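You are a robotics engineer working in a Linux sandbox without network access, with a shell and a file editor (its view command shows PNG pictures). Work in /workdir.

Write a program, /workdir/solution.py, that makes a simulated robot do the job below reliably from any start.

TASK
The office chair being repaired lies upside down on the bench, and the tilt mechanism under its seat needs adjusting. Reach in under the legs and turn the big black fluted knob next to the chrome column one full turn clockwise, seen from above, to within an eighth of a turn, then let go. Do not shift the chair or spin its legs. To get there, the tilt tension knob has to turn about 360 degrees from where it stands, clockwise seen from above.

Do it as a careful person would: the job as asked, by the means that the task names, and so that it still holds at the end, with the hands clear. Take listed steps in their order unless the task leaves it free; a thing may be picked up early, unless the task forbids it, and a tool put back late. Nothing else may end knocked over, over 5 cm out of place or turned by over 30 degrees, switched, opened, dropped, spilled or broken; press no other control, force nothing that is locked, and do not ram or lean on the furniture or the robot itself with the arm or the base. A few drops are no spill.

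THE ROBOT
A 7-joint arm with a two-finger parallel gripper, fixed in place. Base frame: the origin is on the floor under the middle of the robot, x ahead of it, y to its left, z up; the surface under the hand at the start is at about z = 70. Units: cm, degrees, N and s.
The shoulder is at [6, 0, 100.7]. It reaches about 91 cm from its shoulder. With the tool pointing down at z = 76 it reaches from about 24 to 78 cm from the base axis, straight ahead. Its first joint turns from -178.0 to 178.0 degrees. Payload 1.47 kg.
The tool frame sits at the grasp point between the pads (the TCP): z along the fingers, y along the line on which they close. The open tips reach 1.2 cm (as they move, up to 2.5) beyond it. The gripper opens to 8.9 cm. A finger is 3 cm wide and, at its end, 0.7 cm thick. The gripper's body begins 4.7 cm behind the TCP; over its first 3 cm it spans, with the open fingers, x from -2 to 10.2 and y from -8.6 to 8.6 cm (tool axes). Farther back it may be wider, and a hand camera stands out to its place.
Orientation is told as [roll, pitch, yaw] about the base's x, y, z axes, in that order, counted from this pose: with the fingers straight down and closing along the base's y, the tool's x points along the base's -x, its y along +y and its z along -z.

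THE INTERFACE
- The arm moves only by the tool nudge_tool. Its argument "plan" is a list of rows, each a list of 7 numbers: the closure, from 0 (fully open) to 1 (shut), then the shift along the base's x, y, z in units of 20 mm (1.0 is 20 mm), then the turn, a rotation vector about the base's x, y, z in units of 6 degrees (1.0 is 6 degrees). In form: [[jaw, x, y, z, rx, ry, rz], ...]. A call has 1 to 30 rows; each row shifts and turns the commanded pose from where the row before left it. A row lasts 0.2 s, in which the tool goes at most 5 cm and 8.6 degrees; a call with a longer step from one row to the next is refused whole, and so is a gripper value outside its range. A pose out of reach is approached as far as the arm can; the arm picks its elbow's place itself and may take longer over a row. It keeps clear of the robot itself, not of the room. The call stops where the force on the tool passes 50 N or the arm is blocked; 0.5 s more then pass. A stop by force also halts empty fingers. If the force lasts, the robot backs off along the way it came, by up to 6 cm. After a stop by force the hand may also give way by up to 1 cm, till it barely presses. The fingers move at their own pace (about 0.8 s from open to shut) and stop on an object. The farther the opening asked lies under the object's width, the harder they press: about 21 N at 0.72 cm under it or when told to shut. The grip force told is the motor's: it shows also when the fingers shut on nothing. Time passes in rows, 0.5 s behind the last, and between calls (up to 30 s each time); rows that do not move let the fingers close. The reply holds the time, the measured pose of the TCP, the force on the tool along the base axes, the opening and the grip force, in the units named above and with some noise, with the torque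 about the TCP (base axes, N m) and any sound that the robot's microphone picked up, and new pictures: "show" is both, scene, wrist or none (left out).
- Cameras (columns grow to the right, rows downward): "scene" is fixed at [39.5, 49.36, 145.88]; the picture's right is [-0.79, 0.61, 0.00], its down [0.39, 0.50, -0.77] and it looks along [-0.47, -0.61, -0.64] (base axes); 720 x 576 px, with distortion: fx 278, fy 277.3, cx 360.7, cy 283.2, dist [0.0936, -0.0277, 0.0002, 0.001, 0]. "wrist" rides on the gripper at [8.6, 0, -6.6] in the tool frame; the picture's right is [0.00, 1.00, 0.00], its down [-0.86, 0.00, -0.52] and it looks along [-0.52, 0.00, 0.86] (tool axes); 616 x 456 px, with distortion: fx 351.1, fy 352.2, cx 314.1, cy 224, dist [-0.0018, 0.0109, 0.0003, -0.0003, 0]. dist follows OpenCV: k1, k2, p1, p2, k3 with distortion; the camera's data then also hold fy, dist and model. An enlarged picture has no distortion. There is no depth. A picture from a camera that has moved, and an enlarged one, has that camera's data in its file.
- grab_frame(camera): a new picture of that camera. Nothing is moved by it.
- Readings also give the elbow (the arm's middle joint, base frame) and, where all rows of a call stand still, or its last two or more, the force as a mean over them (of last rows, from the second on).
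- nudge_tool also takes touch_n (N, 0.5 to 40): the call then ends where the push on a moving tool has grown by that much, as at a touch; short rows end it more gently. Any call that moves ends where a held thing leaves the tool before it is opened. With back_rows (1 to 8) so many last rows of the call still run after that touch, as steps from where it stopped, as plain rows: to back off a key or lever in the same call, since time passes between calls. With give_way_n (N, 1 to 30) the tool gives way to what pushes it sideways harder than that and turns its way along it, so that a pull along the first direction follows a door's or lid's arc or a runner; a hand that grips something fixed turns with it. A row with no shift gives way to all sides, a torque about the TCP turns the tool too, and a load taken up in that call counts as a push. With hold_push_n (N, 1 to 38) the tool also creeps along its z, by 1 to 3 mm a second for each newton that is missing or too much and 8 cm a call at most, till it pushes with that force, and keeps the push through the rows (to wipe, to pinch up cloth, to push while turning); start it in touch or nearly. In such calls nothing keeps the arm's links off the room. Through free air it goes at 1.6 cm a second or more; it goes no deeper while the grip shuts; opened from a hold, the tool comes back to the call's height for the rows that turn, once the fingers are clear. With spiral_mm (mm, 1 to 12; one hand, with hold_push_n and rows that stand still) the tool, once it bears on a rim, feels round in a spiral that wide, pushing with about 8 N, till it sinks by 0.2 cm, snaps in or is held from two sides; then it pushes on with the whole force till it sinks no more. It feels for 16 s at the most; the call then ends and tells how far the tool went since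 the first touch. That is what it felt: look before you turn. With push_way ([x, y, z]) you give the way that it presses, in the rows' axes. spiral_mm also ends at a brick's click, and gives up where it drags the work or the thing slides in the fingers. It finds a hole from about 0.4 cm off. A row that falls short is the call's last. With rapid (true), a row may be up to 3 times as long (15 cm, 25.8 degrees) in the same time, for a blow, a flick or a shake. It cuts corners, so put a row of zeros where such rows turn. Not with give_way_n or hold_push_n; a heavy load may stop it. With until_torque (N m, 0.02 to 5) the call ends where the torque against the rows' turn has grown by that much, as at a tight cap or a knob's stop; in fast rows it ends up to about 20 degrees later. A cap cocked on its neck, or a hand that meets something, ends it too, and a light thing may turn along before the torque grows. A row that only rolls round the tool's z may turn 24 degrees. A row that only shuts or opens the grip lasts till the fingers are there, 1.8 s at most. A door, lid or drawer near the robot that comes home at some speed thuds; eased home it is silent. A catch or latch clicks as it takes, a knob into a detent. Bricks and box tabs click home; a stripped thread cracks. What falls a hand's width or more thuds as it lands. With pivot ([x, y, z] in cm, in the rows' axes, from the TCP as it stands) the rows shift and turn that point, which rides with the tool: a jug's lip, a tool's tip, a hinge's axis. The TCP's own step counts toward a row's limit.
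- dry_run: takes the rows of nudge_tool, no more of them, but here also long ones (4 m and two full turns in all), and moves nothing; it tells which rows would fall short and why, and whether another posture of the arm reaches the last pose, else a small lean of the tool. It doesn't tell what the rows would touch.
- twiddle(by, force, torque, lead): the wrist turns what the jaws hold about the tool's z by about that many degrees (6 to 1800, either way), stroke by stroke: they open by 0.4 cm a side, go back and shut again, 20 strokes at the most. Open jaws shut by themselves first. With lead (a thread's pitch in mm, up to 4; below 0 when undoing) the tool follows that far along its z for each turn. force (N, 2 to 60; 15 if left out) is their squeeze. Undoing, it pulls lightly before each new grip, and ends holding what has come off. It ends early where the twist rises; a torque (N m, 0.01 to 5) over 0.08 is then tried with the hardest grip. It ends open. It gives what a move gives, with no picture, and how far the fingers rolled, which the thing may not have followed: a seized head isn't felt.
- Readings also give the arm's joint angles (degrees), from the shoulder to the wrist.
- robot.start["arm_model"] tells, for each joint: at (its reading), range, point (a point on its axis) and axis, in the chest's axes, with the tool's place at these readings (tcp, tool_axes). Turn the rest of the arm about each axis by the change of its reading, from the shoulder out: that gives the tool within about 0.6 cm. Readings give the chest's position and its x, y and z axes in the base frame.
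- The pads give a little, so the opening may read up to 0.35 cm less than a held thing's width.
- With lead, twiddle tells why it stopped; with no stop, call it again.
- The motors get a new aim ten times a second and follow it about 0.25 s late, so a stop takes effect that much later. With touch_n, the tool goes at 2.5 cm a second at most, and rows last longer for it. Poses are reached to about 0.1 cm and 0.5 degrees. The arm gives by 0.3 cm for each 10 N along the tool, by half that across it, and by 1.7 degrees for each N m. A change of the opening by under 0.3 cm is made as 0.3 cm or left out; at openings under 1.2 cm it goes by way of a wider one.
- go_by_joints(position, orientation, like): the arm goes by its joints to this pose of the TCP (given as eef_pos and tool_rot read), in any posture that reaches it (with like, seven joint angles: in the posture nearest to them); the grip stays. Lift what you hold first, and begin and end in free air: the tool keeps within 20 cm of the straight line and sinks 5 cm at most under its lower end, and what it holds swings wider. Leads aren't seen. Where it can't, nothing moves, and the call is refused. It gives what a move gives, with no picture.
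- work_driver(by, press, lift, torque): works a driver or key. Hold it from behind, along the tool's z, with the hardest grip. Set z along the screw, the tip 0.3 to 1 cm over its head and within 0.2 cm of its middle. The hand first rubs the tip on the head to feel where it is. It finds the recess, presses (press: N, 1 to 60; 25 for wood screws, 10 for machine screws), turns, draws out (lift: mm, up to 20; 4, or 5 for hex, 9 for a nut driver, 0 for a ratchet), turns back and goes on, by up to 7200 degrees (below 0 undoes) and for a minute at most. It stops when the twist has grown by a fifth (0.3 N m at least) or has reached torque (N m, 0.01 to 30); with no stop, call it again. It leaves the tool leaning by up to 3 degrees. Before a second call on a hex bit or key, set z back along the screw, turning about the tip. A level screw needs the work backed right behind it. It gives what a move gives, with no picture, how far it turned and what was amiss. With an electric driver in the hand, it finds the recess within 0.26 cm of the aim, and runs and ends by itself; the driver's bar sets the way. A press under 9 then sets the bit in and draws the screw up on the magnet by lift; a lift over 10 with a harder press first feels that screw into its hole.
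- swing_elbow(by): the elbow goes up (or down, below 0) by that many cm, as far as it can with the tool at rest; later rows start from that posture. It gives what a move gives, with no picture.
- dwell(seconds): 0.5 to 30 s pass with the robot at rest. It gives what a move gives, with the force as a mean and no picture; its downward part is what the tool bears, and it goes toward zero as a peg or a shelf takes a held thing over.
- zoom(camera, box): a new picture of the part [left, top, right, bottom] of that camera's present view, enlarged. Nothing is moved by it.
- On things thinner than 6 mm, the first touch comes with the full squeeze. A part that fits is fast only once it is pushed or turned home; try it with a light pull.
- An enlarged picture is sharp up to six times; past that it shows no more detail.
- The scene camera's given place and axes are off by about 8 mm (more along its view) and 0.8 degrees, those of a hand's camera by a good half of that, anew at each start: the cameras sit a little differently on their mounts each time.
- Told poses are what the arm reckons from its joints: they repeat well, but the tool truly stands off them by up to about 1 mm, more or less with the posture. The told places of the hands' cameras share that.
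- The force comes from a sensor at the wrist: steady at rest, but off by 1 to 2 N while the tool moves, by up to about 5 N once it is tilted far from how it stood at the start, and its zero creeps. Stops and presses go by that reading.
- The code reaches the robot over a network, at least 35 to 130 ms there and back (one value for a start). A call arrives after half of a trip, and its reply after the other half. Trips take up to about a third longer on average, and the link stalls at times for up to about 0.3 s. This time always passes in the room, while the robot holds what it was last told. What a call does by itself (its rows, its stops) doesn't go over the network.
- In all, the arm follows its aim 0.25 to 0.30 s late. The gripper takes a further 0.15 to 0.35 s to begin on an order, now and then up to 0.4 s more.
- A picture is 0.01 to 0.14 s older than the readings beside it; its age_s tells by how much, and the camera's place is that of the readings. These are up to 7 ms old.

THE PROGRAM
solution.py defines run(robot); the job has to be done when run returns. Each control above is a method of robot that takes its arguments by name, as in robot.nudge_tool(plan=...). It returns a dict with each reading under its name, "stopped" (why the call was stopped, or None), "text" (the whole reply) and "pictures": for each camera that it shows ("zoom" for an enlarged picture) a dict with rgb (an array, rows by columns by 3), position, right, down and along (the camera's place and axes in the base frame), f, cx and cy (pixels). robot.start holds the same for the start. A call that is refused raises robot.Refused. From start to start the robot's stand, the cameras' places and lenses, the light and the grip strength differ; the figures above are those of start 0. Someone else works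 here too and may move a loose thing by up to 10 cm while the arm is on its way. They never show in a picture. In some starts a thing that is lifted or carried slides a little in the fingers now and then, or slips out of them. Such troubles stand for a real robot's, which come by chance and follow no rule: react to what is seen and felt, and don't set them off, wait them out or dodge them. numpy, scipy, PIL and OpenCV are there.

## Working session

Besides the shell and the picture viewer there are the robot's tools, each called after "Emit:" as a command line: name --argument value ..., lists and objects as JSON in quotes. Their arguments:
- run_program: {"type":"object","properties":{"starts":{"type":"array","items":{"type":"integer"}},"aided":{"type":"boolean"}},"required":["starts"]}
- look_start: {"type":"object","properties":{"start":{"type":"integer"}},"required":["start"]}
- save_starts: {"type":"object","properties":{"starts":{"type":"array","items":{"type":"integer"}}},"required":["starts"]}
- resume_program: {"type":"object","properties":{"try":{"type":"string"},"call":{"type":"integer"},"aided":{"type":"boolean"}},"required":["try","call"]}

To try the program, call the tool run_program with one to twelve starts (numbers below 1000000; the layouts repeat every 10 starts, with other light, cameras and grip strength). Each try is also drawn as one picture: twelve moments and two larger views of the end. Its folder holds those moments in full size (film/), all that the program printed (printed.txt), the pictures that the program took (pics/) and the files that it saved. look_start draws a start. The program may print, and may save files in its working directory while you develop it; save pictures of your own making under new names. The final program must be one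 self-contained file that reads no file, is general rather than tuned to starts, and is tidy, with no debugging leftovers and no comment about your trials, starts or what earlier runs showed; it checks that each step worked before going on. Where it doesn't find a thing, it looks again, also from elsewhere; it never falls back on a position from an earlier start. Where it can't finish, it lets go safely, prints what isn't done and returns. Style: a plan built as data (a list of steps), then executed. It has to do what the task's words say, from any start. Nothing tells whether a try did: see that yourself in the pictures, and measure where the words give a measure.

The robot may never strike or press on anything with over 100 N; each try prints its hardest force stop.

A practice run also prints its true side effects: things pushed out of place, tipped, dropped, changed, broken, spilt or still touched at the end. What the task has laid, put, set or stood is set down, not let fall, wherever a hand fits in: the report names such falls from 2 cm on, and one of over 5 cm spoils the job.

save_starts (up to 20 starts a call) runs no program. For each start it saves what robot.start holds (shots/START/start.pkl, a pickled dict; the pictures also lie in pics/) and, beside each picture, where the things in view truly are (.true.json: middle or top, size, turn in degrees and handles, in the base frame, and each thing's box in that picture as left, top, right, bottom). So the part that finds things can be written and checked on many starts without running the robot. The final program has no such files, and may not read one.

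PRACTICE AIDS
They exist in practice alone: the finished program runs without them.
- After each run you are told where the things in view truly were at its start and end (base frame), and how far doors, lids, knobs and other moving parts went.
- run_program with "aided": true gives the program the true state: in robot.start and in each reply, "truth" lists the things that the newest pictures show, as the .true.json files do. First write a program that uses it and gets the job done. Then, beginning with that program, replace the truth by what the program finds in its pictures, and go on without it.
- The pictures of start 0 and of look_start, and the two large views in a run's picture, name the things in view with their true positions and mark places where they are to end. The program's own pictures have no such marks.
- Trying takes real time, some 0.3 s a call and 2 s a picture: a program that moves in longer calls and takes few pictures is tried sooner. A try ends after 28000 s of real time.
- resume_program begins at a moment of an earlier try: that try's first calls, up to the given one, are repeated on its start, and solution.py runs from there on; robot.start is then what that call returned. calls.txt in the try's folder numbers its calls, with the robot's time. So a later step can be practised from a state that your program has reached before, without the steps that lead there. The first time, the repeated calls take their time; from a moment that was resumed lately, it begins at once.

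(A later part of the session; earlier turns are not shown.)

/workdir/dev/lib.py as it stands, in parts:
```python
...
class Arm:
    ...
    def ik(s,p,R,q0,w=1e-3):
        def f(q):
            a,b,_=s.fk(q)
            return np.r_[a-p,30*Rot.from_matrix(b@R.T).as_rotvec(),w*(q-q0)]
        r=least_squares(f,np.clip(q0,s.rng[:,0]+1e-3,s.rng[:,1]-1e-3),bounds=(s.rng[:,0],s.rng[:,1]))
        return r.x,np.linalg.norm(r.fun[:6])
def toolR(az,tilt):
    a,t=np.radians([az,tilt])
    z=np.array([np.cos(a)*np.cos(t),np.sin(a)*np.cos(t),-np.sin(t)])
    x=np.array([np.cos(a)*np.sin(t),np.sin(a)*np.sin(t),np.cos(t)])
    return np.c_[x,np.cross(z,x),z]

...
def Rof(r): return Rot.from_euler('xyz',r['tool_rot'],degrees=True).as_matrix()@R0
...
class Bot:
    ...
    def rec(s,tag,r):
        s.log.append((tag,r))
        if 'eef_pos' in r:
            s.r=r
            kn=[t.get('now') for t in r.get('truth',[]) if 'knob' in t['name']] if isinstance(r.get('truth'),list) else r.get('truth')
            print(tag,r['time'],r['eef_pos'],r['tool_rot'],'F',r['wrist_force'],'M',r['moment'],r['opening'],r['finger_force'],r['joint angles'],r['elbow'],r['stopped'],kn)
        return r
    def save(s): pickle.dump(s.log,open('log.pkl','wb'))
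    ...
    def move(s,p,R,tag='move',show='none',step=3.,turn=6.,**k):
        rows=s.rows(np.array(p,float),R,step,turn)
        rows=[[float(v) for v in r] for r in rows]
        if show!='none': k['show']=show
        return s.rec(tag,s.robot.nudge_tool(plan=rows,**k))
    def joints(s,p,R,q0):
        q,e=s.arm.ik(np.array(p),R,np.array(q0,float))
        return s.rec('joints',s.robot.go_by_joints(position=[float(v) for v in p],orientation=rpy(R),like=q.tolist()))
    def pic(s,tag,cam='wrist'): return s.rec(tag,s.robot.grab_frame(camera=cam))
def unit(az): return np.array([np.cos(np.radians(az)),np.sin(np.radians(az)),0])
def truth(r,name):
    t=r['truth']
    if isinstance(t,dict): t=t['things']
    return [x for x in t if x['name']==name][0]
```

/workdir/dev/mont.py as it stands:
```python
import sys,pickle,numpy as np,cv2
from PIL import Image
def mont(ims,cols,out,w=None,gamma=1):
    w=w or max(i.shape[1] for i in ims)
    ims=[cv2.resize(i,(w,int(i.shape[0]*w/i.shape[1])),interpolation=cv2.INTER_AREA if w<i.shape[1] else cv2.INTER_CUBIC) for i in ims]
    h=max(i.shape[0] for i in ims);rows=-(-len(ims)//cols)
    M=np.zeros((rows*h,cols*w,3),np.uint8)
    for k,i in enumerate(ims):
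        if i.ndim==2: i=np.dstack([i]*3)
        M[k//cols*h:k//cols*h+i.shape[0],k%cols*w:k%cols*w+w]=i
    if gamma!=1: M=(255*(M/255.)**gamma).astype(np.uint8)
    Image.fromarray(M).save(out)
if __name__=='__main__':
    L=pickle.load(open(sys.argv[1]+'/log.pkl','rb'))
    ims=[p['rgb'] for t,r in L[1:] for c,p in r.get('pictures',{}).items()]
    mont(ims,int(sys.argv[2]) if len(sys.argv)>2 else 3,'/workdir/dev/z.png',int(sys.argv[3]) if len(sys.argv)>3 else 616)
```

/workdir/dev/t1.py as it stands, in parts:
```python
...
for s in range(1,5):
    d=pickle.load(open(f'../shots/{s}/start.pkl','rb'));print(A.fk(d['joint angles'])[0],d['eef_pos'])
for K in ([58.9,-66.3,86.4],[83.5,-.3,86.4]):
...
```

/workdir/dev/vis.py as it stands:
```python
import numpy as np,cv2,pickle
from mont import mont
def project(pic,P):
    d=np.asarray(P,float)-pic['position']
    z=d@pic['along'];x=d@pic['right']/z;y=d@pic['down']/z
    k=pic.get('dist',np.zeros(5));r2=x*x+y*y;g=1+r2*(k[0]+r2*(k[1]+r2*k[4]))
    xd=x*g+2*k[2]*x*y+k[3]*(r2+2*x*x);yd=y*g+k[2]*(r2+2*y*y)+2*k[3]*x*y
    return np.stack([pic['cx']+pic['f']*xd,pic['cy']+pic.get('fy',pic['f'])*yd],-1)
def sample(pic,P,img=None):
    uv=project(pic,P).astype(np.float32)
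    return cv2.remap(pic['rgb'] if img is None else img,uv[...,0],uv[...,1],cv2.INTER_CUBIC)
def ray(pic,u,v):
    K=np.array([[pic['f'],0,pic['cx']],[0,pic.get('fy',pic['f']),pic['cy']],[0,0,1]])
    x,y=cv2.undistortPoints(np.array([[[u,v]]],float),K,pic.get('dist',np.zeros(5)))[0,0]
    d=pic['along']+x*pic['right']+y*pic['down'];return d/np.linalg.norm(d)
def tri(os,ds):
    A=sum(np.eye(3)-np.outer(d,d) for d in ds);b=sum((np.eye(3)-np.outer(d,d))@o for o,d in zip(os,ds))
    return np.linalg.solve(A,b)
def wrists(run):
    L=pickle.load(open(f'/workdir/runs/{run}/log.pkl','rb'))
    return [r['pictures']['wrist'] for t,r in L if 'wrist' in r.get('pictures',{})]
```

```bash
cd /workdir/dev; cat > t3.py <<'E'
from lib import *
def jac(A,q):
    R=np.eye(3);t=np.zeros(3);pts=[];axs=[]
    for i in range(7):
        pts.append(R@A.pt[i]+t);axs.append(R@A.ax[i])
        Ri=Rot.from_rotvec(A.ax[i]*np.radians(q[i]-A.at[i])).as_matrix()
        t=R@(A.pt[i]-Ri@A.pt[i])+t;R=R@Ri
    p=R@A.tcp+t;axs=np.array(axs)
    return p,R@A.R,np.r_[np.cross(axs,p-np.array(pts)).T/100,axs.T]
def follow(A,q,poses,lam=1e-4):
    q=np.array(q,float);out=[]
    for p,R in poses:
        for it in range(8):
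            a,b,J=jac(A,q);e=np.r_[(p-a)/100,Rot.from_matrix(R@b.T).as_rotvec()]
            dq=np.degrees(J.T@np.linalg.solve(J@J.T+lam*np.eye(6),e))
            q=np.clip(q+dq*min(1,5/max(1e-9,abs(dq).max())),A.rng[:,0],A.rng[:,1])
        out.append((q.copy(),np.linalg.norm(e[:3])*100))
    return out
def line(p0,R0_,p1,R1,n=20):
    rv=Rot.from_matrix(R1@R0_.T).as_rotvec()
    return [(p0+(p1-p0)*s,Rot.from_rotvec(rv*s).as_matrix()@R0_) for s in np.arange(1,n+1)/n]
if __name__=='__main__':
  for run in ['003_start3','002_start2']:
    L=pickle.load(open(f'../runs/{run}/log.pkl','rb'));A=Arm(L[0][1])
    L=[(t,r) for t,r in L if 'eef_pos' in r]
    for (t0,a),(t1,b) in zip(L,L[1:]):
        if t1!='move':continue
        o=follow(A,a['joint angles'],line(np.array(a['eef_pos']),Rof(a),np.array(b['eef_pos']),Rof(b)))
        print(o[-1][0],round(o[-1][1],2),b['joint angles'])
E
python3 t3.py
```

```text
[-92.35 -27.15   0.02 115.47   0.01  91.57  87.68] 0.0 [-91.5, -27.1, -0.5, 115.4, -0.2, 91.6, 88.0]
[-88.22  46.25  28.05  87.87 -89.88 -15.98  55.24] 0.01 [-80.2, 44.1, 16.3, 87.3, -85.5, -21.8, 57.4]
[ -60.45   66.99  -10.84   42.69 -106.56  -32.04  102.75] 0.0 [-60.4, 66.8, -10.9, 43.1, -106.1, -32.1, 102.3]
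[ -58.55   73.97  -20.7    29.75 -105.    -36.09  112.61] 0.02 [-58.1, 74.5, -23.2, 29.0, -103.1, -36.8, 113.1]
[  78.72  -43.72  -40.85  111.47  -27.75  102.68 -139.85] 0.0 [78.0, -43.3, -40.6, 111.5, -27.4, 102.4, -140.3]
[  5.81  27.25  -5.8  160.37   1.04 -95.     2.9 ] 1.03 [58.6, 50.9, -61.7, 161.1, 6.8, -94.7, 44.1]
[ 61.85  87.2  -59.17 147.28  44.34 -95.    71.93] 0.03 [63.5, 89.7, -60.2, 147.7, 45.3, -93.1, 74.3]
[116.12  57.88 -76.32 165.04  30.36 -47.33  48.19] 0.0 [116.6, 59.3, -77.2, 165.3, 28.8, -46.7, 50.2]
[ 13.68  34.62 -62.7  151.25 -46.92 -95.    27.97] 0.33 [13.0, 33.5, -61.8, 151.5, -47.3, -94.7, 27.1]
[ 44.83  29.26 -49.42 152.89  -6.35 -69.34  23.28] 0.0 [35.9, 25.2, -39.3, 153.0, -4.8, -68.9, 16.8]
[ 30.18  28.91 -36.86 134.9  -13.35 -46.05  23.81] 0.0 [30.8, 29.2, -37.7, 134.8, -13.8, -46.1, 24.5]
[ 23.56  33.81 -32.26 120.22 -21.15 -33.56  31.09] 0.0 [23.1, 33.7, -31.7, 120.2, -20.9, -33.4, 30.6]
```

```bash
cd /workdir/dev; cat > t4.py <<'E'
from t3 import *
np.set_printoptions(precision=0,suppress=True,linewidth=200)
A=Arm(pickle.load(open('../shots/0/start.pkl','rb')))
for K,ch in (([58.9,-66.3,86.4],-45),([83.5,-.3,86.4],0),([83.5,4.7,86.4],0)):
  K=np.array(K);az=np.degrees(np.arctan2(K[1],K[0]-6))
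  for T in (20,30,40,45,50,55):
    def pose(a,back=.7): return K+[0,0,.3]-toolR(a,T)[:,2]*back,toolR(a,T)
    q,e=A.ik(*pose(az),np.array([az,50,0,90,0,0,0]))
    a0=ch+10;a1=a0-45
    o=follow(A,q,[pose(a) for a in np.linspace(az,a0,10)]);q=o[-1][0];qs=q.copy()
    for c in range(3):
        o1=follow(A,q,[pose(a) for a in np.linspace(a0,a1,30)]);o2=follow(A,o1[-1][0],[pose(a) for a in np.linspace(a1,a0,30)]);q=o2[-1][0]
    Q=np.array([x[0] for x in o1])
    print(K,T,'start',qs,'|',q,'end',Q[-1],'minJ4',Q[:,3].min().round(),'err',round(max(x[1] for x in o1+o2),2),'maxstep',abs(np.diff(Q,axis=0)).max().round(1))
E
python3 t4.py
cat > t5.py <<'E'
from vis import *
import pickle
# legs in the side view: project circles onto scene pictures
ims=[]
for s,C in ((1,[85.8,-3.5]),(4,[85.8,-3.5]),(19,[85.8,-3.5]),(12,[85.8,-8.5])):
    p=pickle.load(open(f'../shots/{s}/start.pkl','rb'))['pictures']['scene']
    for ang in (162,):
        u=np.array([np.cos(np.radians(ang)),np.sin(np.radians(ang)),0])
        r,z=np.meshgrid(np.arange(-10,40,.0625),np.arange(130,80,-.0625))
        im=sample(p,np.array([*C,0])+r[...,None]*u+z[...,None]*np.array([0,0,1.]))
        im=(255*(im/255.)**.6).astype(np.uint8)
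        for zz in range(85,130,5): cv2.line(im,(0,(130-zz)*16),(800,(130-zz)*16),(255,255,0),1);cv2.putText(im,str(zz),(0,(130-zz)*16),0,.5,(255,255,0))
        for rr in range(0,40,10): cv2.line(im,((rr+10)*16,0),((rr+10)*16,800),(255,255,0),1)
        ims.append(im)
mont(ims,2,'z.png',600)
E
python3 t5.py
```

```text
[ 59. -66.  86.] 20 start [-79.  78.  41.  62. -49. -13.  -2.] | [-80.  77.  44.  66. -37. -14. -15.] end [-13.  97. -81.  60.  58.  11.  36.] minJ4 60.0 err 0.0 maxstep 8.2
[ 59. -66.  86.] 30 start [-76.  70.  38.  67. -23.  -3. -20.] | [-76.  69.  38.  67. -19.  -3. -23.] end [-18.  80. -60.  61.  29.  13.  40.] minJ4 61.0 err 0.0 maxstep 3.7
[ 59. -66.  86.] 40 start [-68.  64.  27.  62.  -5.  11. -27.] | [-68.  64.  27.  62.  -4.  11. -27.] end [-28.  71. -41.  54.   7.  22.  44.] minJ4 54.0 err 0.0 maxstep 2.8
[ 59. -66.  86.] 45 start [-64.  64.  21.  57.  -1.  19. -26.] | [-64.  64.  21.  57.   0.  19. -27.] end [-34.  70. -32.  48.   1.  30.  43.] minJ4 48.0 err 0.0 maxstep 2.6
[ 59. -66.  86.] 50 start [-60.  66.  16.  49.   2.  29. -25.] | [-60.  66.  15.  49.   2.  29. -25.] end [-40.  73. -24.  35.  -2.  41.  41.] minJ4 35.0 err 0.0 maxstep 2.9
[ 59. -66.  86.] 55 start [-57.  72.  11.  33.   2.  42. -23.] | [-54.  83.   1.  13.  12.  52. -24.] end [-44.  78. -20.  22.  -0.  52.  37.] minJ4 5.0 err 0.9 maxstep 4.3
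[84. -0. 86.] 20 start [-13.  56.   8.  92. -24. -38.   7.] | [ 175.   48.  126.   -3.  169.  -95. -175.] end [ 175.  118.   -0.   -3.   56.  -95. -175.] minJ4 -3.0 err 135.54 maxstep 20.0
[84. -0. 86.] 30 start [-18.  51.  17.  94. -22. -22.  -0.] | [-22.  52.  24.  95. -10. -21. -15.] end [ 52.  83. -71.  83.  54.  14.  29.] minJ4 83.0 err 0.0 maxstep 4.9
[84. -0. 86.] 40 start [-18.  48.  20.  92. -10.  -6. -11.] | [-18.  48.  20.  92.  -6.  -6. -14.] end [ 43.  65. -55.  82.  23.  16.  41.] minJ4 82.0 err 0.0 maxstep 3.2
[84. -0. 86.] 45 start [-15.  46.  18.  89.  -4.   2. -14.] | [-15.  46.  17.  89.  -2.   2. -16.] end [ 36.  59. -47.  80.  11.  21.  45.] minJ4 80.0 err 0.0 maxstep 2.8
[84. -0. 86.] 50 start [-12.  46.  14.  85.  -0.  11. -15.] | [-12.  46.  14.  85.   0.  11. -16.] end [ 29.  55. -37.  76.   3.  26.  47.] minJ4 76.0 err 0.0 maxstep 2.3
[84. -0. 86.] 55 start [ -9.  46.  11.  80.   1.  20. -15.] | [ -9.  46.  10.  80.   2.  20. -15.] end [ 23.  54. -29.  71.  -1.  33.  46.] minJ4 71.0 err 0.0 maxstep 2.3
[84.  5. 86.] 20 start [ -4.  55.   5.  94. -15. -38.   4.] | [ 175.   22.   95.   -3.  135.  -95. -175.] end [ 134.  118.  -18.   -3.   36.  -95. -175.] minJ4 -3.0 err 136.06 maxstep 24.4
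[84.  5. 86.] 30 start [ -8.  50.  11.  95. -14. -23.  -0.] | [-12.  51.  19.  95.  -2. -23. -16.] end [ 56.  87. -76.  80.  53.  20.  36.] minJ4 80.0 err 0.0 maxstep 5.1
[84.  5. 86.] 40 start [-8. 47. 13. 92. -6. -7. -7.] | [ -8.  47.  13.  92.  -2.  -7. -11.] end [ 47.  68. -58.  79.  23.  21.  45.] minJ4 79.0 err 0.0 maxstep 3.2
[84.  5. 86.] 45 start [-6. 46. 12. 89. -3.  1. -9.] | [ -6.  46.  11.  89.  -0.   1. -11.] end [ 41.  61. -49.  77.  11.  25.  49.] minJ4 77.0 err 0.0 maxstep 2.8
[84.  5. 86.] 50 start [ -4.  46.   9.  85.  -0.  10. -10.] | [ -4.  46.   9.  85.   1.  10. -11.] end [ 34.  57. -39.  73.   3.  30.  51.] minJ4 73.0 err 0.0 maxstep 2.3
[84.  5. 86.] 55 start [ -2.  46.   7.  80.   1.  19. -10.] | [ -2.  46.   6.  80.   1.  19. -10.] end [ 27.  55. -31.  68.  -1.  36.  50.] minJ4 68.0 err 0.0 maxstep 2.3
```

View /workdir/dev/z.png

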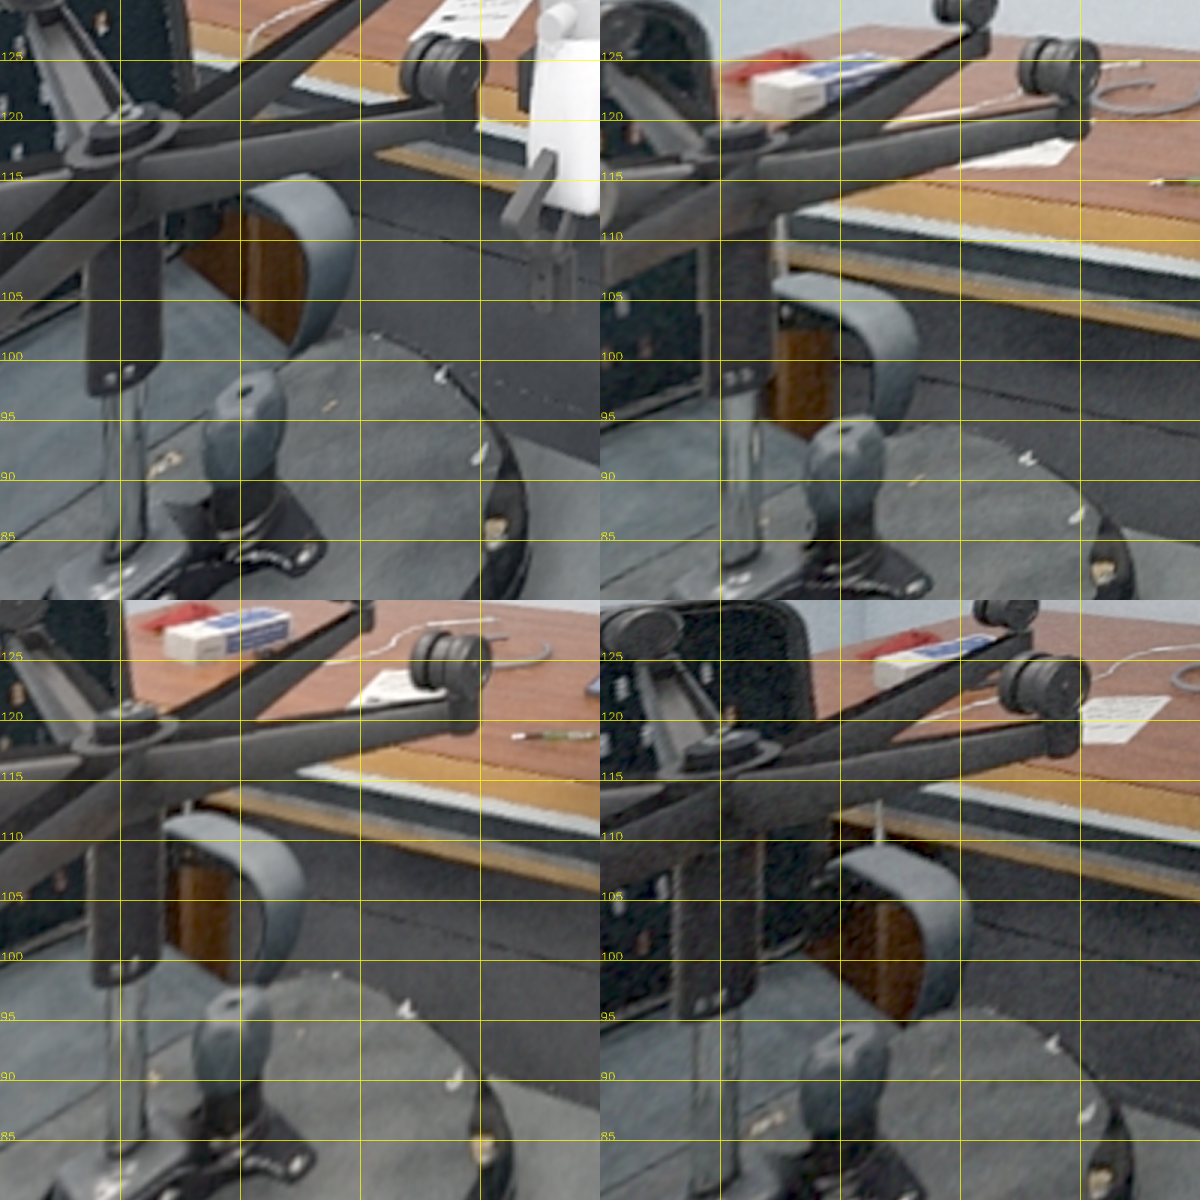

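```bash
cd /workdir; cat > dev/ex2.py <<'E'
def run(robot):
    b=Bot(robot)
    try:
        K=np.array(truth(robot.start,'tilt tension knob')['centre'])
        S=np.array([6.,0,0]);az=np.degrees(np.arctan2(K[1],K[0]-6))
        chair=-45 if az<-30 else 0
        p=np.array(b.r['eef_pos']);d=p-S;r=np.hypot(*d[:2])
        if r>33: p[:2]=S[:2]+d[:2]*33/r; b.move(p,Rof(b.r))
        b.joints(S+unit(az)*44+[0,0,99],toolR(az,15),[az,-10,0,165,0,-45,0])
        b.pic('s0')
        T=40;a0=chair+10;a1=a0-45
        G=K+[0,0,0.2]
        def pose(a,back=0.6): return G-toolR(a,T)[:,2]*back,toolR(a,T)
        b.move(K-unit(az)*22+[0,0,6],toolR(az,20),show='wrist')
        b.move(K-unit(az)*10+[0,0,3],toolR(az,30),show='wrist')
        b.move(K-unit(az)*5+[0,0,1.5],toolR(az,T),show='wrist')
        b.move(*pose(az),show='both',step=1,touch_n=8)
        assert np.linalg.norm(np.array(b.r['eef_pos'])-pose(az)[0])<.4
        def arc(f,t,tag,**k):
            n=int(np.ceil(abs(t-f)/5))
            piv=(K-np.array(b.r['eef_pos']))*[1,1,0]
            b.rec(tag,robot.nudge_tool(plan=[[b.jaw,0,0,0,0,0,float(t-f)/n/6]]*n,pivot=piv.tolist(),show='wrist',**k))
            print('   off',np.array(b.r['eef_pos'])-pose(t)[0])
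            assert np.linalg.norm(np.array(b.r['eef_pos'])-pose(t)[0])<.7
        arc(az,a0,'back')
        for i in range(8):
            b.jaw=1;b.rec('shut',robot.nudge_tool(plan=[[1,0,0,0,0,0,0]],show='wrist'))
            if i<2:
                arc(a0,a0-15,'turn');arc(a0-15,a0-30,'turn');arc(a0-30,a1,'turn')
            else: arc(a0,a1,'turn')
            if i==0: b.pic('sc','scene')
            b.jaw=0;b.rec('open',robot.nudge_tool(plan=[[0,0,0,0,0,0,0]],show='wrist'))
            arc(a1,a0 if i<7 else az,'back')
        b.move(K-unit(az)*10+[0,0,3],toolR(az,30),show='wrist')
        print(b.r['text'])
    finally: b.save()
E
cat dev/lib.py dev/ex2.py > solution.py
```

```text
(no output)
```

Emit:
run_program --starts '[3]' --aided true

```text
start 3: the program ran to its end; ended at 86 s after 46 calls; force stops 0; side effects: none; picture: runs/004_start3/film.png
truly, at the start (base frame, cm): tilt tension knob middle [58.9, -66.3, 86.4], turned to 720.0 degrees (shut 0.0, open 2160.0); castor middle [41.2, -49.6, 122.9], turned -135.0 degrees; third castor wheel middle [41.0, -49.9, 124.5], turned to -0.0 degrees (shut 0.0, open 360.0)
truly, at the end (base frame, cm): tilt tension knob middle [58.9, -66.3, 86.4], turned to 1073.7 degrees (shut 0.0, open 2160.0); near left plate screw middle [53.2, -60.9, 76.7], turned -119.0 degrees; gas lift socket middle [56.1, -71.2, 84.9], turned to -0.0 degrees (shut 0.0, open 12.0); lever keeper screw middle [49.6, -72.8, 79.2], turned to 0.0 degrees (shut 0.0, open 1080.0); keeper tab washer middle [50.1, -72.8, 78.9], turned to -0.0 degrees (shut 0.0, open 180.0); tilt mechanism middle [54.9, -73.3, 79.3], turned -119.0 degrees; upturned chair seat middle [53.0, -70.1, 73.5], turned -119.0 degrees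; far left plate screw middle [66.5, -68.3, 76.7], turned -119.0 degrees; gas lift column middle [54.7, -73.7, 109.0], slid to 6.94 (shut 0.0, open 10.0); near right plate screw middle [43.4, -78.3, 76.7], turned -119.0 degrees; five-star base middle [54.7, -73.7, 116.8], turned to 0.0 degrees (shut 0.0, open 360.0); castor middle [41.2, -49.6, 122.9], turned -135.0 degrees; third castor wheel middle [41.0, -49.9, 124.5], turned to 0.0 degrees (shut 0.0, open 360.0); height lever rod middle [23.7, -84.0, 70.8], turned -148.0 degrees
truly, parts that move: tilt tension knob turns from 0 (shut) to 2160 (open) degrees: 720 at the start, 719.9 to 1073.7 on the way, 1073.7 at the end; third castor wheel turns from 0 (shut) to 360 (open) degrees: -0 at the start, -0 to -0 on the way, 0 at the end; tool drawer slides from 0 (shut) to 330 (open) mm: 0 at the start, 0 to 0 on the way, 0 at the end; gas lift socket turns from 0 (shut) to 12 (open) degrees: -0 at the start, -0 to -0 on the way, -0 at the end; lever keeper screw turns from 0 (shut) to 1080 (open) degrees: 0 at the start, 0 to 0 on the way, 0 at the end; keeper tab washer turns from 0 (shut) to 180 (open) degrees: -0 at the start, -0 to -0 on the way, -0 at the end; gas lift column slides from 0 (shut) to 100 (open) mm: 69.2 at the start, 69.2 to 69.4 on the way, 69.4 at the end; five-star base turns from 0 (shut) to 360 (open) degrees: -0 at the start, -0 to -0 on the way, 0 at the end
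6, 0.09, -0.19] 8.88 0.1 [-27.7, 71.4, -42.2, 54.0, 9.0, 22.6, 42.8] [29.99, -16.58, 106.41] None [986.9]
back 67.8 [58.57, -66.01, 86.79] [0.6, 50.1, 145.2] F [-0.5, 2.0, -1.9] M [-0.33, -0.19, -0.19] 8.88 0.0 [-66.9, 64.3, 25.2, 61.7, -1.7, 10.1, -28.5] [19.2, -25.3, 109.09] None [986.9]
   off [ 0.05  0.03 -0.2 ]
shut 69.8 [58.53, -66.09, 86.83] [0.6, 50.2, 145.2] F [1.4, -0.7, -1.9] M [-0.48, -0.18, -0.11] 6.12 28.3 [-67.0, 64.3, 25.2, 61.7, -1.7, 10.0, -28.6] [19.2, -25.3, 109.09] None [986.6]
turn 72.5 [58.77, -65.85, 86.87] [-0.3, 50.3, 100.1] F [-0.7, 4.2, -0.8] M [-0.4, -0.17, -0.04] 6.05 26.9 [-27.5, 71.5, -42.5, 54.5, 10.0, 21.5, 42.2] [30.1, -16.6, 106.3] None [1028.7]
   off [-0.05 -0.   -0.12]
open 74.7 [58.77, -65.85, 86.87] [0.7, 50.0, 100.3] F [1.0, 3.2, -1.3] M [-0.46, 0.09, -0.19] 8.88 0.1 [-27.6, 71.9, -42.9, 53.3, 9.8, 23.1, 42.7] [30.11, -16.6, 106.11] None [1028.7]
back 77.3 [58.43, -66.19, 86.9] [0.3, 50.3, 145.1] F [-0.8, 2.3, -2.2] M [-0.37, -0.25, -0.19] 8.88 0.0 [-67.3, 64.3, 25.5, 61.7, -0.7, 10.2, -29.8] [19.1, -25.4, 109.09] None [1028.7]
   off [-0.09 -0.15 -0.09]
shut 79.3 [58.51, -66.07, 86.9] [0.1, 50.3, 145.1] F [1.2, 3.6, -1.6] M [-0.34, -0.06, 0.01] 6.21 27.9 [-67.4, 64.3, 25.8, 61.7, -0.6, 10.2, -30.0] [19.1, -25.4, 109.09] None [1028.7]
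turn 81.7 [58.76, -65.91, 86.94] [-0.7, 50.1, 99.4] F [2.3, 5.8, -0.3] M [-0.59, -0.31, 0.02] 6.16 28.4 [-27.5, 71.8, -43.0, 54.0, 11.3, 22.1, 41.9] [30.09, -16.61, 106.19] None [1073.6]
   off [-0.06 -0.06 -0.05]
open 83.2 [58.74, -65.92, 86.89] [0.1, 50.2, 100.0] F [1.2, 3.3, -1.3] M [-0.46, 0.12, -0.22] 8.83 0.0 [-27.3, 72.0, -43.4, 53.9, 11.0, 22.3, 42.1] [30.09, -16.48, 106.1] None [1073.7]
back 85.0 [58.62, -65.9, 86.96] [0.3, 50.3, 128.5] F [0.1, 3.0, -1.7] M [-0.43, -0.1, -0.24] 8.83 0.1 [-49.5, 60.7, -2.3, 64.8, 5.7, 4.3, -3.6] [24.1, -21.52, 110.51] None [1073.7]
   off [ 0.01  0.04 -0.03]
move 86.4 [52.55, -58.59, 89.4] [0.2, 59.7, 128.8] F [-0.4, 3.4, -2.2] M [-0.48, -0.18, -0.26] 8.83 0.1 [-53.9, 42.4, 4.0, 102.4, 4.2, -24.5, -6.0] [20.19, -18.91, 118.8] None [1073.7]
time: 86.4
eef_pos: [52.55, -58.59, 89.4]
tool_rot: [0.2, 59.7, 128.8]
wrist_force: [-0.4, 3.4, -2.2]
moment: [-0.48, -0.18, -0.26]
opening: 8.83
finger_force: 0.1
joint angles: [-53.9, 42.4, 4.0, 102.4, 4.2, -24.5, -6.0]
elbow: [20.19, -18.91, 118.8]
joints allow a turn about the tool's z of: [330.0, -330.0]
chest position: [0.0, -0.0, 100.72]
chest axes: [[1.0, 0.0, 0.0], [0.0, 1.0, 0.0], [0.0, 0.0, 1.0]]
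```

```bash
cd /workdir; head -50 $(ls -d runs/* | tail -1)/printed.txt
```

```text
move 1.2 [4.68, -32.93, 113.27] [-0.1, 0.0, 0.0] F [0.0, 0.0, 0.1] M [-0.01, -0.01, 0.0] 8.88 0.0 [-91.5, -27.1, -0.5, 115.4, -0.2, 91.6, 88.0] [6.2, 8.7, 129.21] None [720.0]
joints 5.1 [33.41, -34.44, 98.99] [-0.9, 75.0, 127.6] F [-0.9, 3.9, -3.1] M [-0.51, -0.29, -0.29] 8.88 0.1 [-54.0, -2.3, 2.4, 171.3, -0.3, -64.0, 0.4] [8.59, -3.08, 130.19] None [720.0]
move 7.2 [45.22, -49.04, 92.38] [0.4, 70.0, 129.1] F [-0.8, 3.6, -2.5] M [-0.47, -0.24, -0.26] 8.88 0.1 [-49.8, 29.2, -1.9, 132.5, -0.6, -51.7, 1.1] [18.01, -14.5, 123.69] None [720.0]
move 8.8 [52.62, -58.53, 89.33] [-0.2, 59.8, 128.6] F [-0.4, 3.0, -2.6] M [-0.47, -0.19, -0.24] 8.88 0.0 [-51.1, 42.5, -1.1, 102.5, -2.3, -24.8, 2.5] [20.81, -18.5, 118.79] None [720.0]
move 9.9 [55.76, -62.34, 88.07] [0.1, 50.1, 128.6] F [0.0, 2.3, -1.4] M [-0.36, -0.08, -0.19] 8.88 0.0 [-51.6, 49.3, -0.1, 83.7, -2.3, -3.2, 2.2] [21.9, -20.12, 115.81] None [720.0]
move 12.4 [58.62, -65.96, 86.84] [0.1, 50.1, 128.6] F [-0.2, 2.7, -1.9] M [-0.43, -0.12, -0.2] 8.88 0.1 [-51.8, 60.9, 0.4, 64.5, -2.1, 4.5, 1.7] [23.39, -22.11, 110.41] None [720.0]
back 13.9 [58.54, -66.05, 86.9] [0.5, 50.0, 145.3] F [-0.7, 1.9, -1.9] M [-0.32, -0.22, -0.16] 8.88 0.0 [-68.6, 65.0, 27.6, 61.5, -7.5, 10.6, -25.0] [18.71, -25.71, 108.9] None [720.0]
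   off [ 0.02 -0.01 -0.09]
shut 15.9 [58.54, -66.1, 86.9] [0.5, 50.0, 145.2] F [-3.0, 1.2, -2.1] M [-0.38, -0.27, -0.37] 6.16 27.5 [-68.5, 65.0, 27.4, 61.3, -7.4, 10.6, -24.8] [18.69, -25.62, 108.8] None [719.9]
turn 17.2 [58.59, -66.02, 86.94] [0.1, 50.2, 130.4] F [-1.7, 0.8, -1.7] M [-0.44, -0.17, 0.04] 6.16 27.3 [-54.0, 61.0, 3.7, 64.3, -3.1, 4.7, -1.0] [22.8, -22.6, 110.3] None [734.2]
   off [-0.01 -0.07 -0.05]
turn 18.5 [58.67, -65.94, 86.95] [-0.3, 50.4, 115.2] F [0.1, -1.1, -0.7] M [-0.25, -0.29, -0.11] 6.16 27.7 [-37.7, 63.3, -21.9, 62.8, 2.7, 8.0, 22.9] [27.19, -18.89, 109.51] None [748.9]
   off [-0.04 -0.06 -0.04]
turn 19.7 [58.78, -65.92, 86.94] [-0.4, 50.3, 99.9] F [-0.3, 0.1, 0.0] M [-0.3, -0.14, 0.04] 6.16 27.3 [-28.8, 70.5, -39.8, 54.4, 5.0, 21.5, 45.0] [29.8, -16.89, 106.7] None [764.0]
   off [-0.04 -0.07 -0.05]
open 21.4 [58.85, -65.84, 86.88] [0.2, 49.9, 100.1] F [1.2, 3.0, -1.1] M [-0.42, 0.11, -0.2] 8.88 0.0 [-28.9, 70.8, -39.9, 53.6, 4.9, 22.6, 45.1] [29.82, -16.91, 106.61] None [764.2]
back 23.9 [58.6, -66.01, 87.01] [0.4, 50.2, 145.4] F [-1.0, 2.0, -2.0] M [-0.33, -0.27, -0.15] 8.88 0.1 [-68.6, 64.8, 27.7, 61.8, -6.4, 10.4, -26.1] [18.62, -25.61, 108.98] None [764.2]
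   off [0.08 0.03 0.02]
shut 25.9 [58.49, -66.05, 86.96] [0.3, 50.3, 145.3] F [-0.9, 1.5, 0.1] M [-0.24, -0.43, -0.26] 6.12 27.9 [-68.7, 64.9, 27.8, 61.8, -6.3, 10.3, -26.2] [18.61, -25.7, 108.91] None [764.1]
turn 27.1 [58.56, -65.97, 86.96] [-0.2, 50.4, 130.2] F [1.2, -0.6, -0.3] M [-0.48, -0.1, -0.22] 6.12 27.5 [-54.0, 60.8, 3.9, 64.8, -1.8, 4.2, -2.3] [22.8, -22.52, 110.4] None [778.9]
   off [-0.04 -0.02 -0.03]
turn 28.4 [58.67, -65.92, 87.0] [-0.5, 50.3, 115.1] F [1.3, -0.3, -0.1] M [-0.45, -0.37, 0.04] 6.12 27.5 [-37.6, 63.2, -22.0, 63.0, 3.9, 8.0, 21.9] [27.32, -18.8, 109.51] None [793.8]
   off [-0.04 -0.04  0.01]
turn 29.6 [58.78, -65.86, 86.99] [-0.7, 50.2, 99.8] F [0.6, 1.1, 0.7] M [-0.51, -0.29, 0.03] 6.12 27.4 [-28.6, 70.5, -40.2, 54.7, 6.2, 21.2, 44.1] [29.79, -16.8, 106.72] None [809.0]
   off [-0.04 -0.01  0.  ]
open 31.0 [58.79, -65.73, 86.9] [0.3, 49.9, 100.1] F [1.1, 3.4, -1.3] M [-0.48, 0.11, -0.2] 8.88 0.1 [-28.3, 70.8, -40.7, 54.0, 6.0, 22.6, 44.7] [29.89, -16.8, 106.6] None [809.2]
back 33.5 [58.5, -65.98, 86.91] [0.0, 49.9, 144.9] F [-0.6, 2.4, -2.2] M [-0.38, -0.23, -0.2] 8.88 0.1 [-68.3, 64.6, 27.1, 61.8, -5.1, 10.6, -26.5] [18.81, -25.59, 109.01] None [809.2]
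   off [-0.02  0.06 -0.08]
shut 35.5 [58.47, -66.05, 86.93] [0.0, 50.1, 144.8] F [-0.8, 1.7, -1.9] M [-0.31, -0.41, -0.39] 6.16 27.6 [-68.4, 64.7, 27.2, 61.7, -5.1, 10.6, -26.6] [18.69, -25.6, 108.99] None [809.3]
turn 38.0 [58.76, -65.8, 86.99] [-0.3, 50.3, 100.0] F [2.9, 1.7, -0.4] M [-0.4, -0.06, -0.06] 6.12 27.7 [-28.0, 70.7, -41.1, 54.9, 7.4, 21.4, 43.6] [29.91, -16.6, 106.67] None [853.1]
   off [-0.06  0.05  0.  ]
open 39.4 [58.73, -65.78, 86.91] [0.2, 50.2, 100.0] F [1.3, 3.4, -1.4] M [-0.47, 0.12, -0.22] 8.88 0.0 [-27.8, 71.0, -41.7, 54.4, 7.3, 22.1, 44.3] [30.0, -16.59, 106.49] None [853.2]
back 41.8 [58.49, -66.01, 86.91] [0.7, 50.2, 145.6] F [-1.2, 2.1, -2.6] M [-0.36, -0.33, -0.14] 8.88 0.1 [-68.2, 64.5, 26.9, 62.1, -4.6, 10.0, -27.3] [18.81, -25.51, 109.11] None [853.2]
   off [-0.03  0.03 -0.08]
shut 43.8 [58.44, -66.03, 86.89] [0.5, 50.3, 145.6] F [1.6, 3.2, -1.9] M [-0.28, -0.22, -0.37] 6.12 28.3 [-68.4, 64.6, 27.2, 62.1, -4.6, 10.1, -27.6] [18.71, -25.6, 109.01] None [853.4]
turn 46.4 [58.77, -65.83, 86.94] [-0.7, 50.1, 99.7] F [-0.3, 6.0, -1.1] M [-0.53, -0.26, 0.06] 6.12 28.0 [-28.1, 70.8, -41.1, 54.8, 8.0, 21.4, 43.3] [29.91, -16.71, 106.59] None [898.5]
   off [-0.05  0.02 -0.05]
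open 47.8 [58.78, -65.83, 86.94] [0.1, 50.3, 99.7] F [0.9, 2.9, -1.2] M [-0.42, 0.09, -0.17] 8.88 0.0 [-27.8, 71.3, -42.0, 54.1, 7.7, 22.3, 44.3] [30.01, -16.59, 106.4] None [898.8]
back 50.3 [58.46, -66.03, 86.88] [0.0, 50.0, 144.8] F [-1.4, 2.0, -2.5] M [-0.36, -0.32, -0.14] 8.88 0.0 [-67.9, 64.5, 26.5, 61.8, -3.7, 10.4, -27.4] [18.9, -25.5, 109.1] None [898.8]
   off [-0.06  0.01 -0.11]
shut 52.3 [58.44, -66.03, 86.85] [0.1, 50.1, 144.9] F [-1.5, 2.7, -2.1] M [-0.46, -0.22, -0.06] 6.16 27.9 [-68.0, 64.5, 26.5, 62.0, -3.7, 10.2, -27.4] [18.79, -25.51, 109.11] None [898.8]
turn 54.8 [58.74, -65.83, 86.91] [-0.5, 49.7, 100.0] F [-0.6, 3.7, -1.2] M [-0.3, -0.14, 0.04] 6.12 28.1 [-28.2, 70.8, -41.0, 54.4, 8.5, 21.9, 42.6] [29.89, -16.7, 106.59] None [942.3]
   off [-0.08  0.02 -0.08]
open 56.2 [58.75, -65.83, 86.91] [0.3, 49.9, 100.0] F [1.2, 3.3, -1.1] M [-0.45, 0.12, -0.21] 8.88 0.0 [-27.9, 71.3, -41.9, 53.8, 8.2, 22.8, 43.6] [30.02, -16.71, 106.39] None [942.5]
back 58.7 [58.52, -66.02, 86.94] [0.2, 50.3, 145.1] F [-1.0, 2.3, -2.1] M [-0.36, -0.27, -0.18] 8.88 0.0 [-67.8, 64.4, 26.3, 61.9, -2.8, 10.0, -28.3] [18.91, -25.51, 109.1] None [942.5]
   off [-0.    0.02 -0.05]
shut 60.7 [58.49, -66.05, 86.95] [0.2, 50.4, 145.0] F [-0.8, 1.9, -0.1] M [-0.24, -0.39, -0.37] 6.16 27.9 [-67.8, 64.5, 26.4, 61.9, -2.7, 10.0, -28.4] [18.91, -25.51, 109.1] None [942.4]
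turn 63.1 [58.78, -65.88, 87.01] [-0.6, 50.2, 100.0] F [1.4, 1.7, 0.4] M [-0.44, -0.3, -0.03] 6.16 28.0 [-27.9, 71.0, -41.6, 54.7, 9.3, 21.2, 42.3] [30.01, -16.62, 106.5] None [986.7]
   off [-0.04 -0.03  0.02]
open 64.6 [58.73, -65.79, 86.89] [0.4, 49.9, 100.3] F [1.0, 3.3, -1.2] M [-0.46, 0.09, -0.19] 8.88 0.1 [-27.7, 71.4, -42.2, 54.0, 9.0, 22.6, 42.8] [29.99, -16.58, 106.41] None [986.9]
```

```bash
cd /workdir/dev; cat > t6.py <<'E'
from vis import *
W=wrists('004_start3')[1:]
mont([w['rgb'] for w in W[:12]],4,'z.png',460)
E
python3 t6.py; ls ../runs/004_start3/film
```

```text
00_0s.png
01_5s.png
02_18s.png
03_20s.png
04_26s.png
05_38s.png
06_44s.png
07_56s.png
08_63s.png
09_70s.png
10_83s.png
11_86s.png
```

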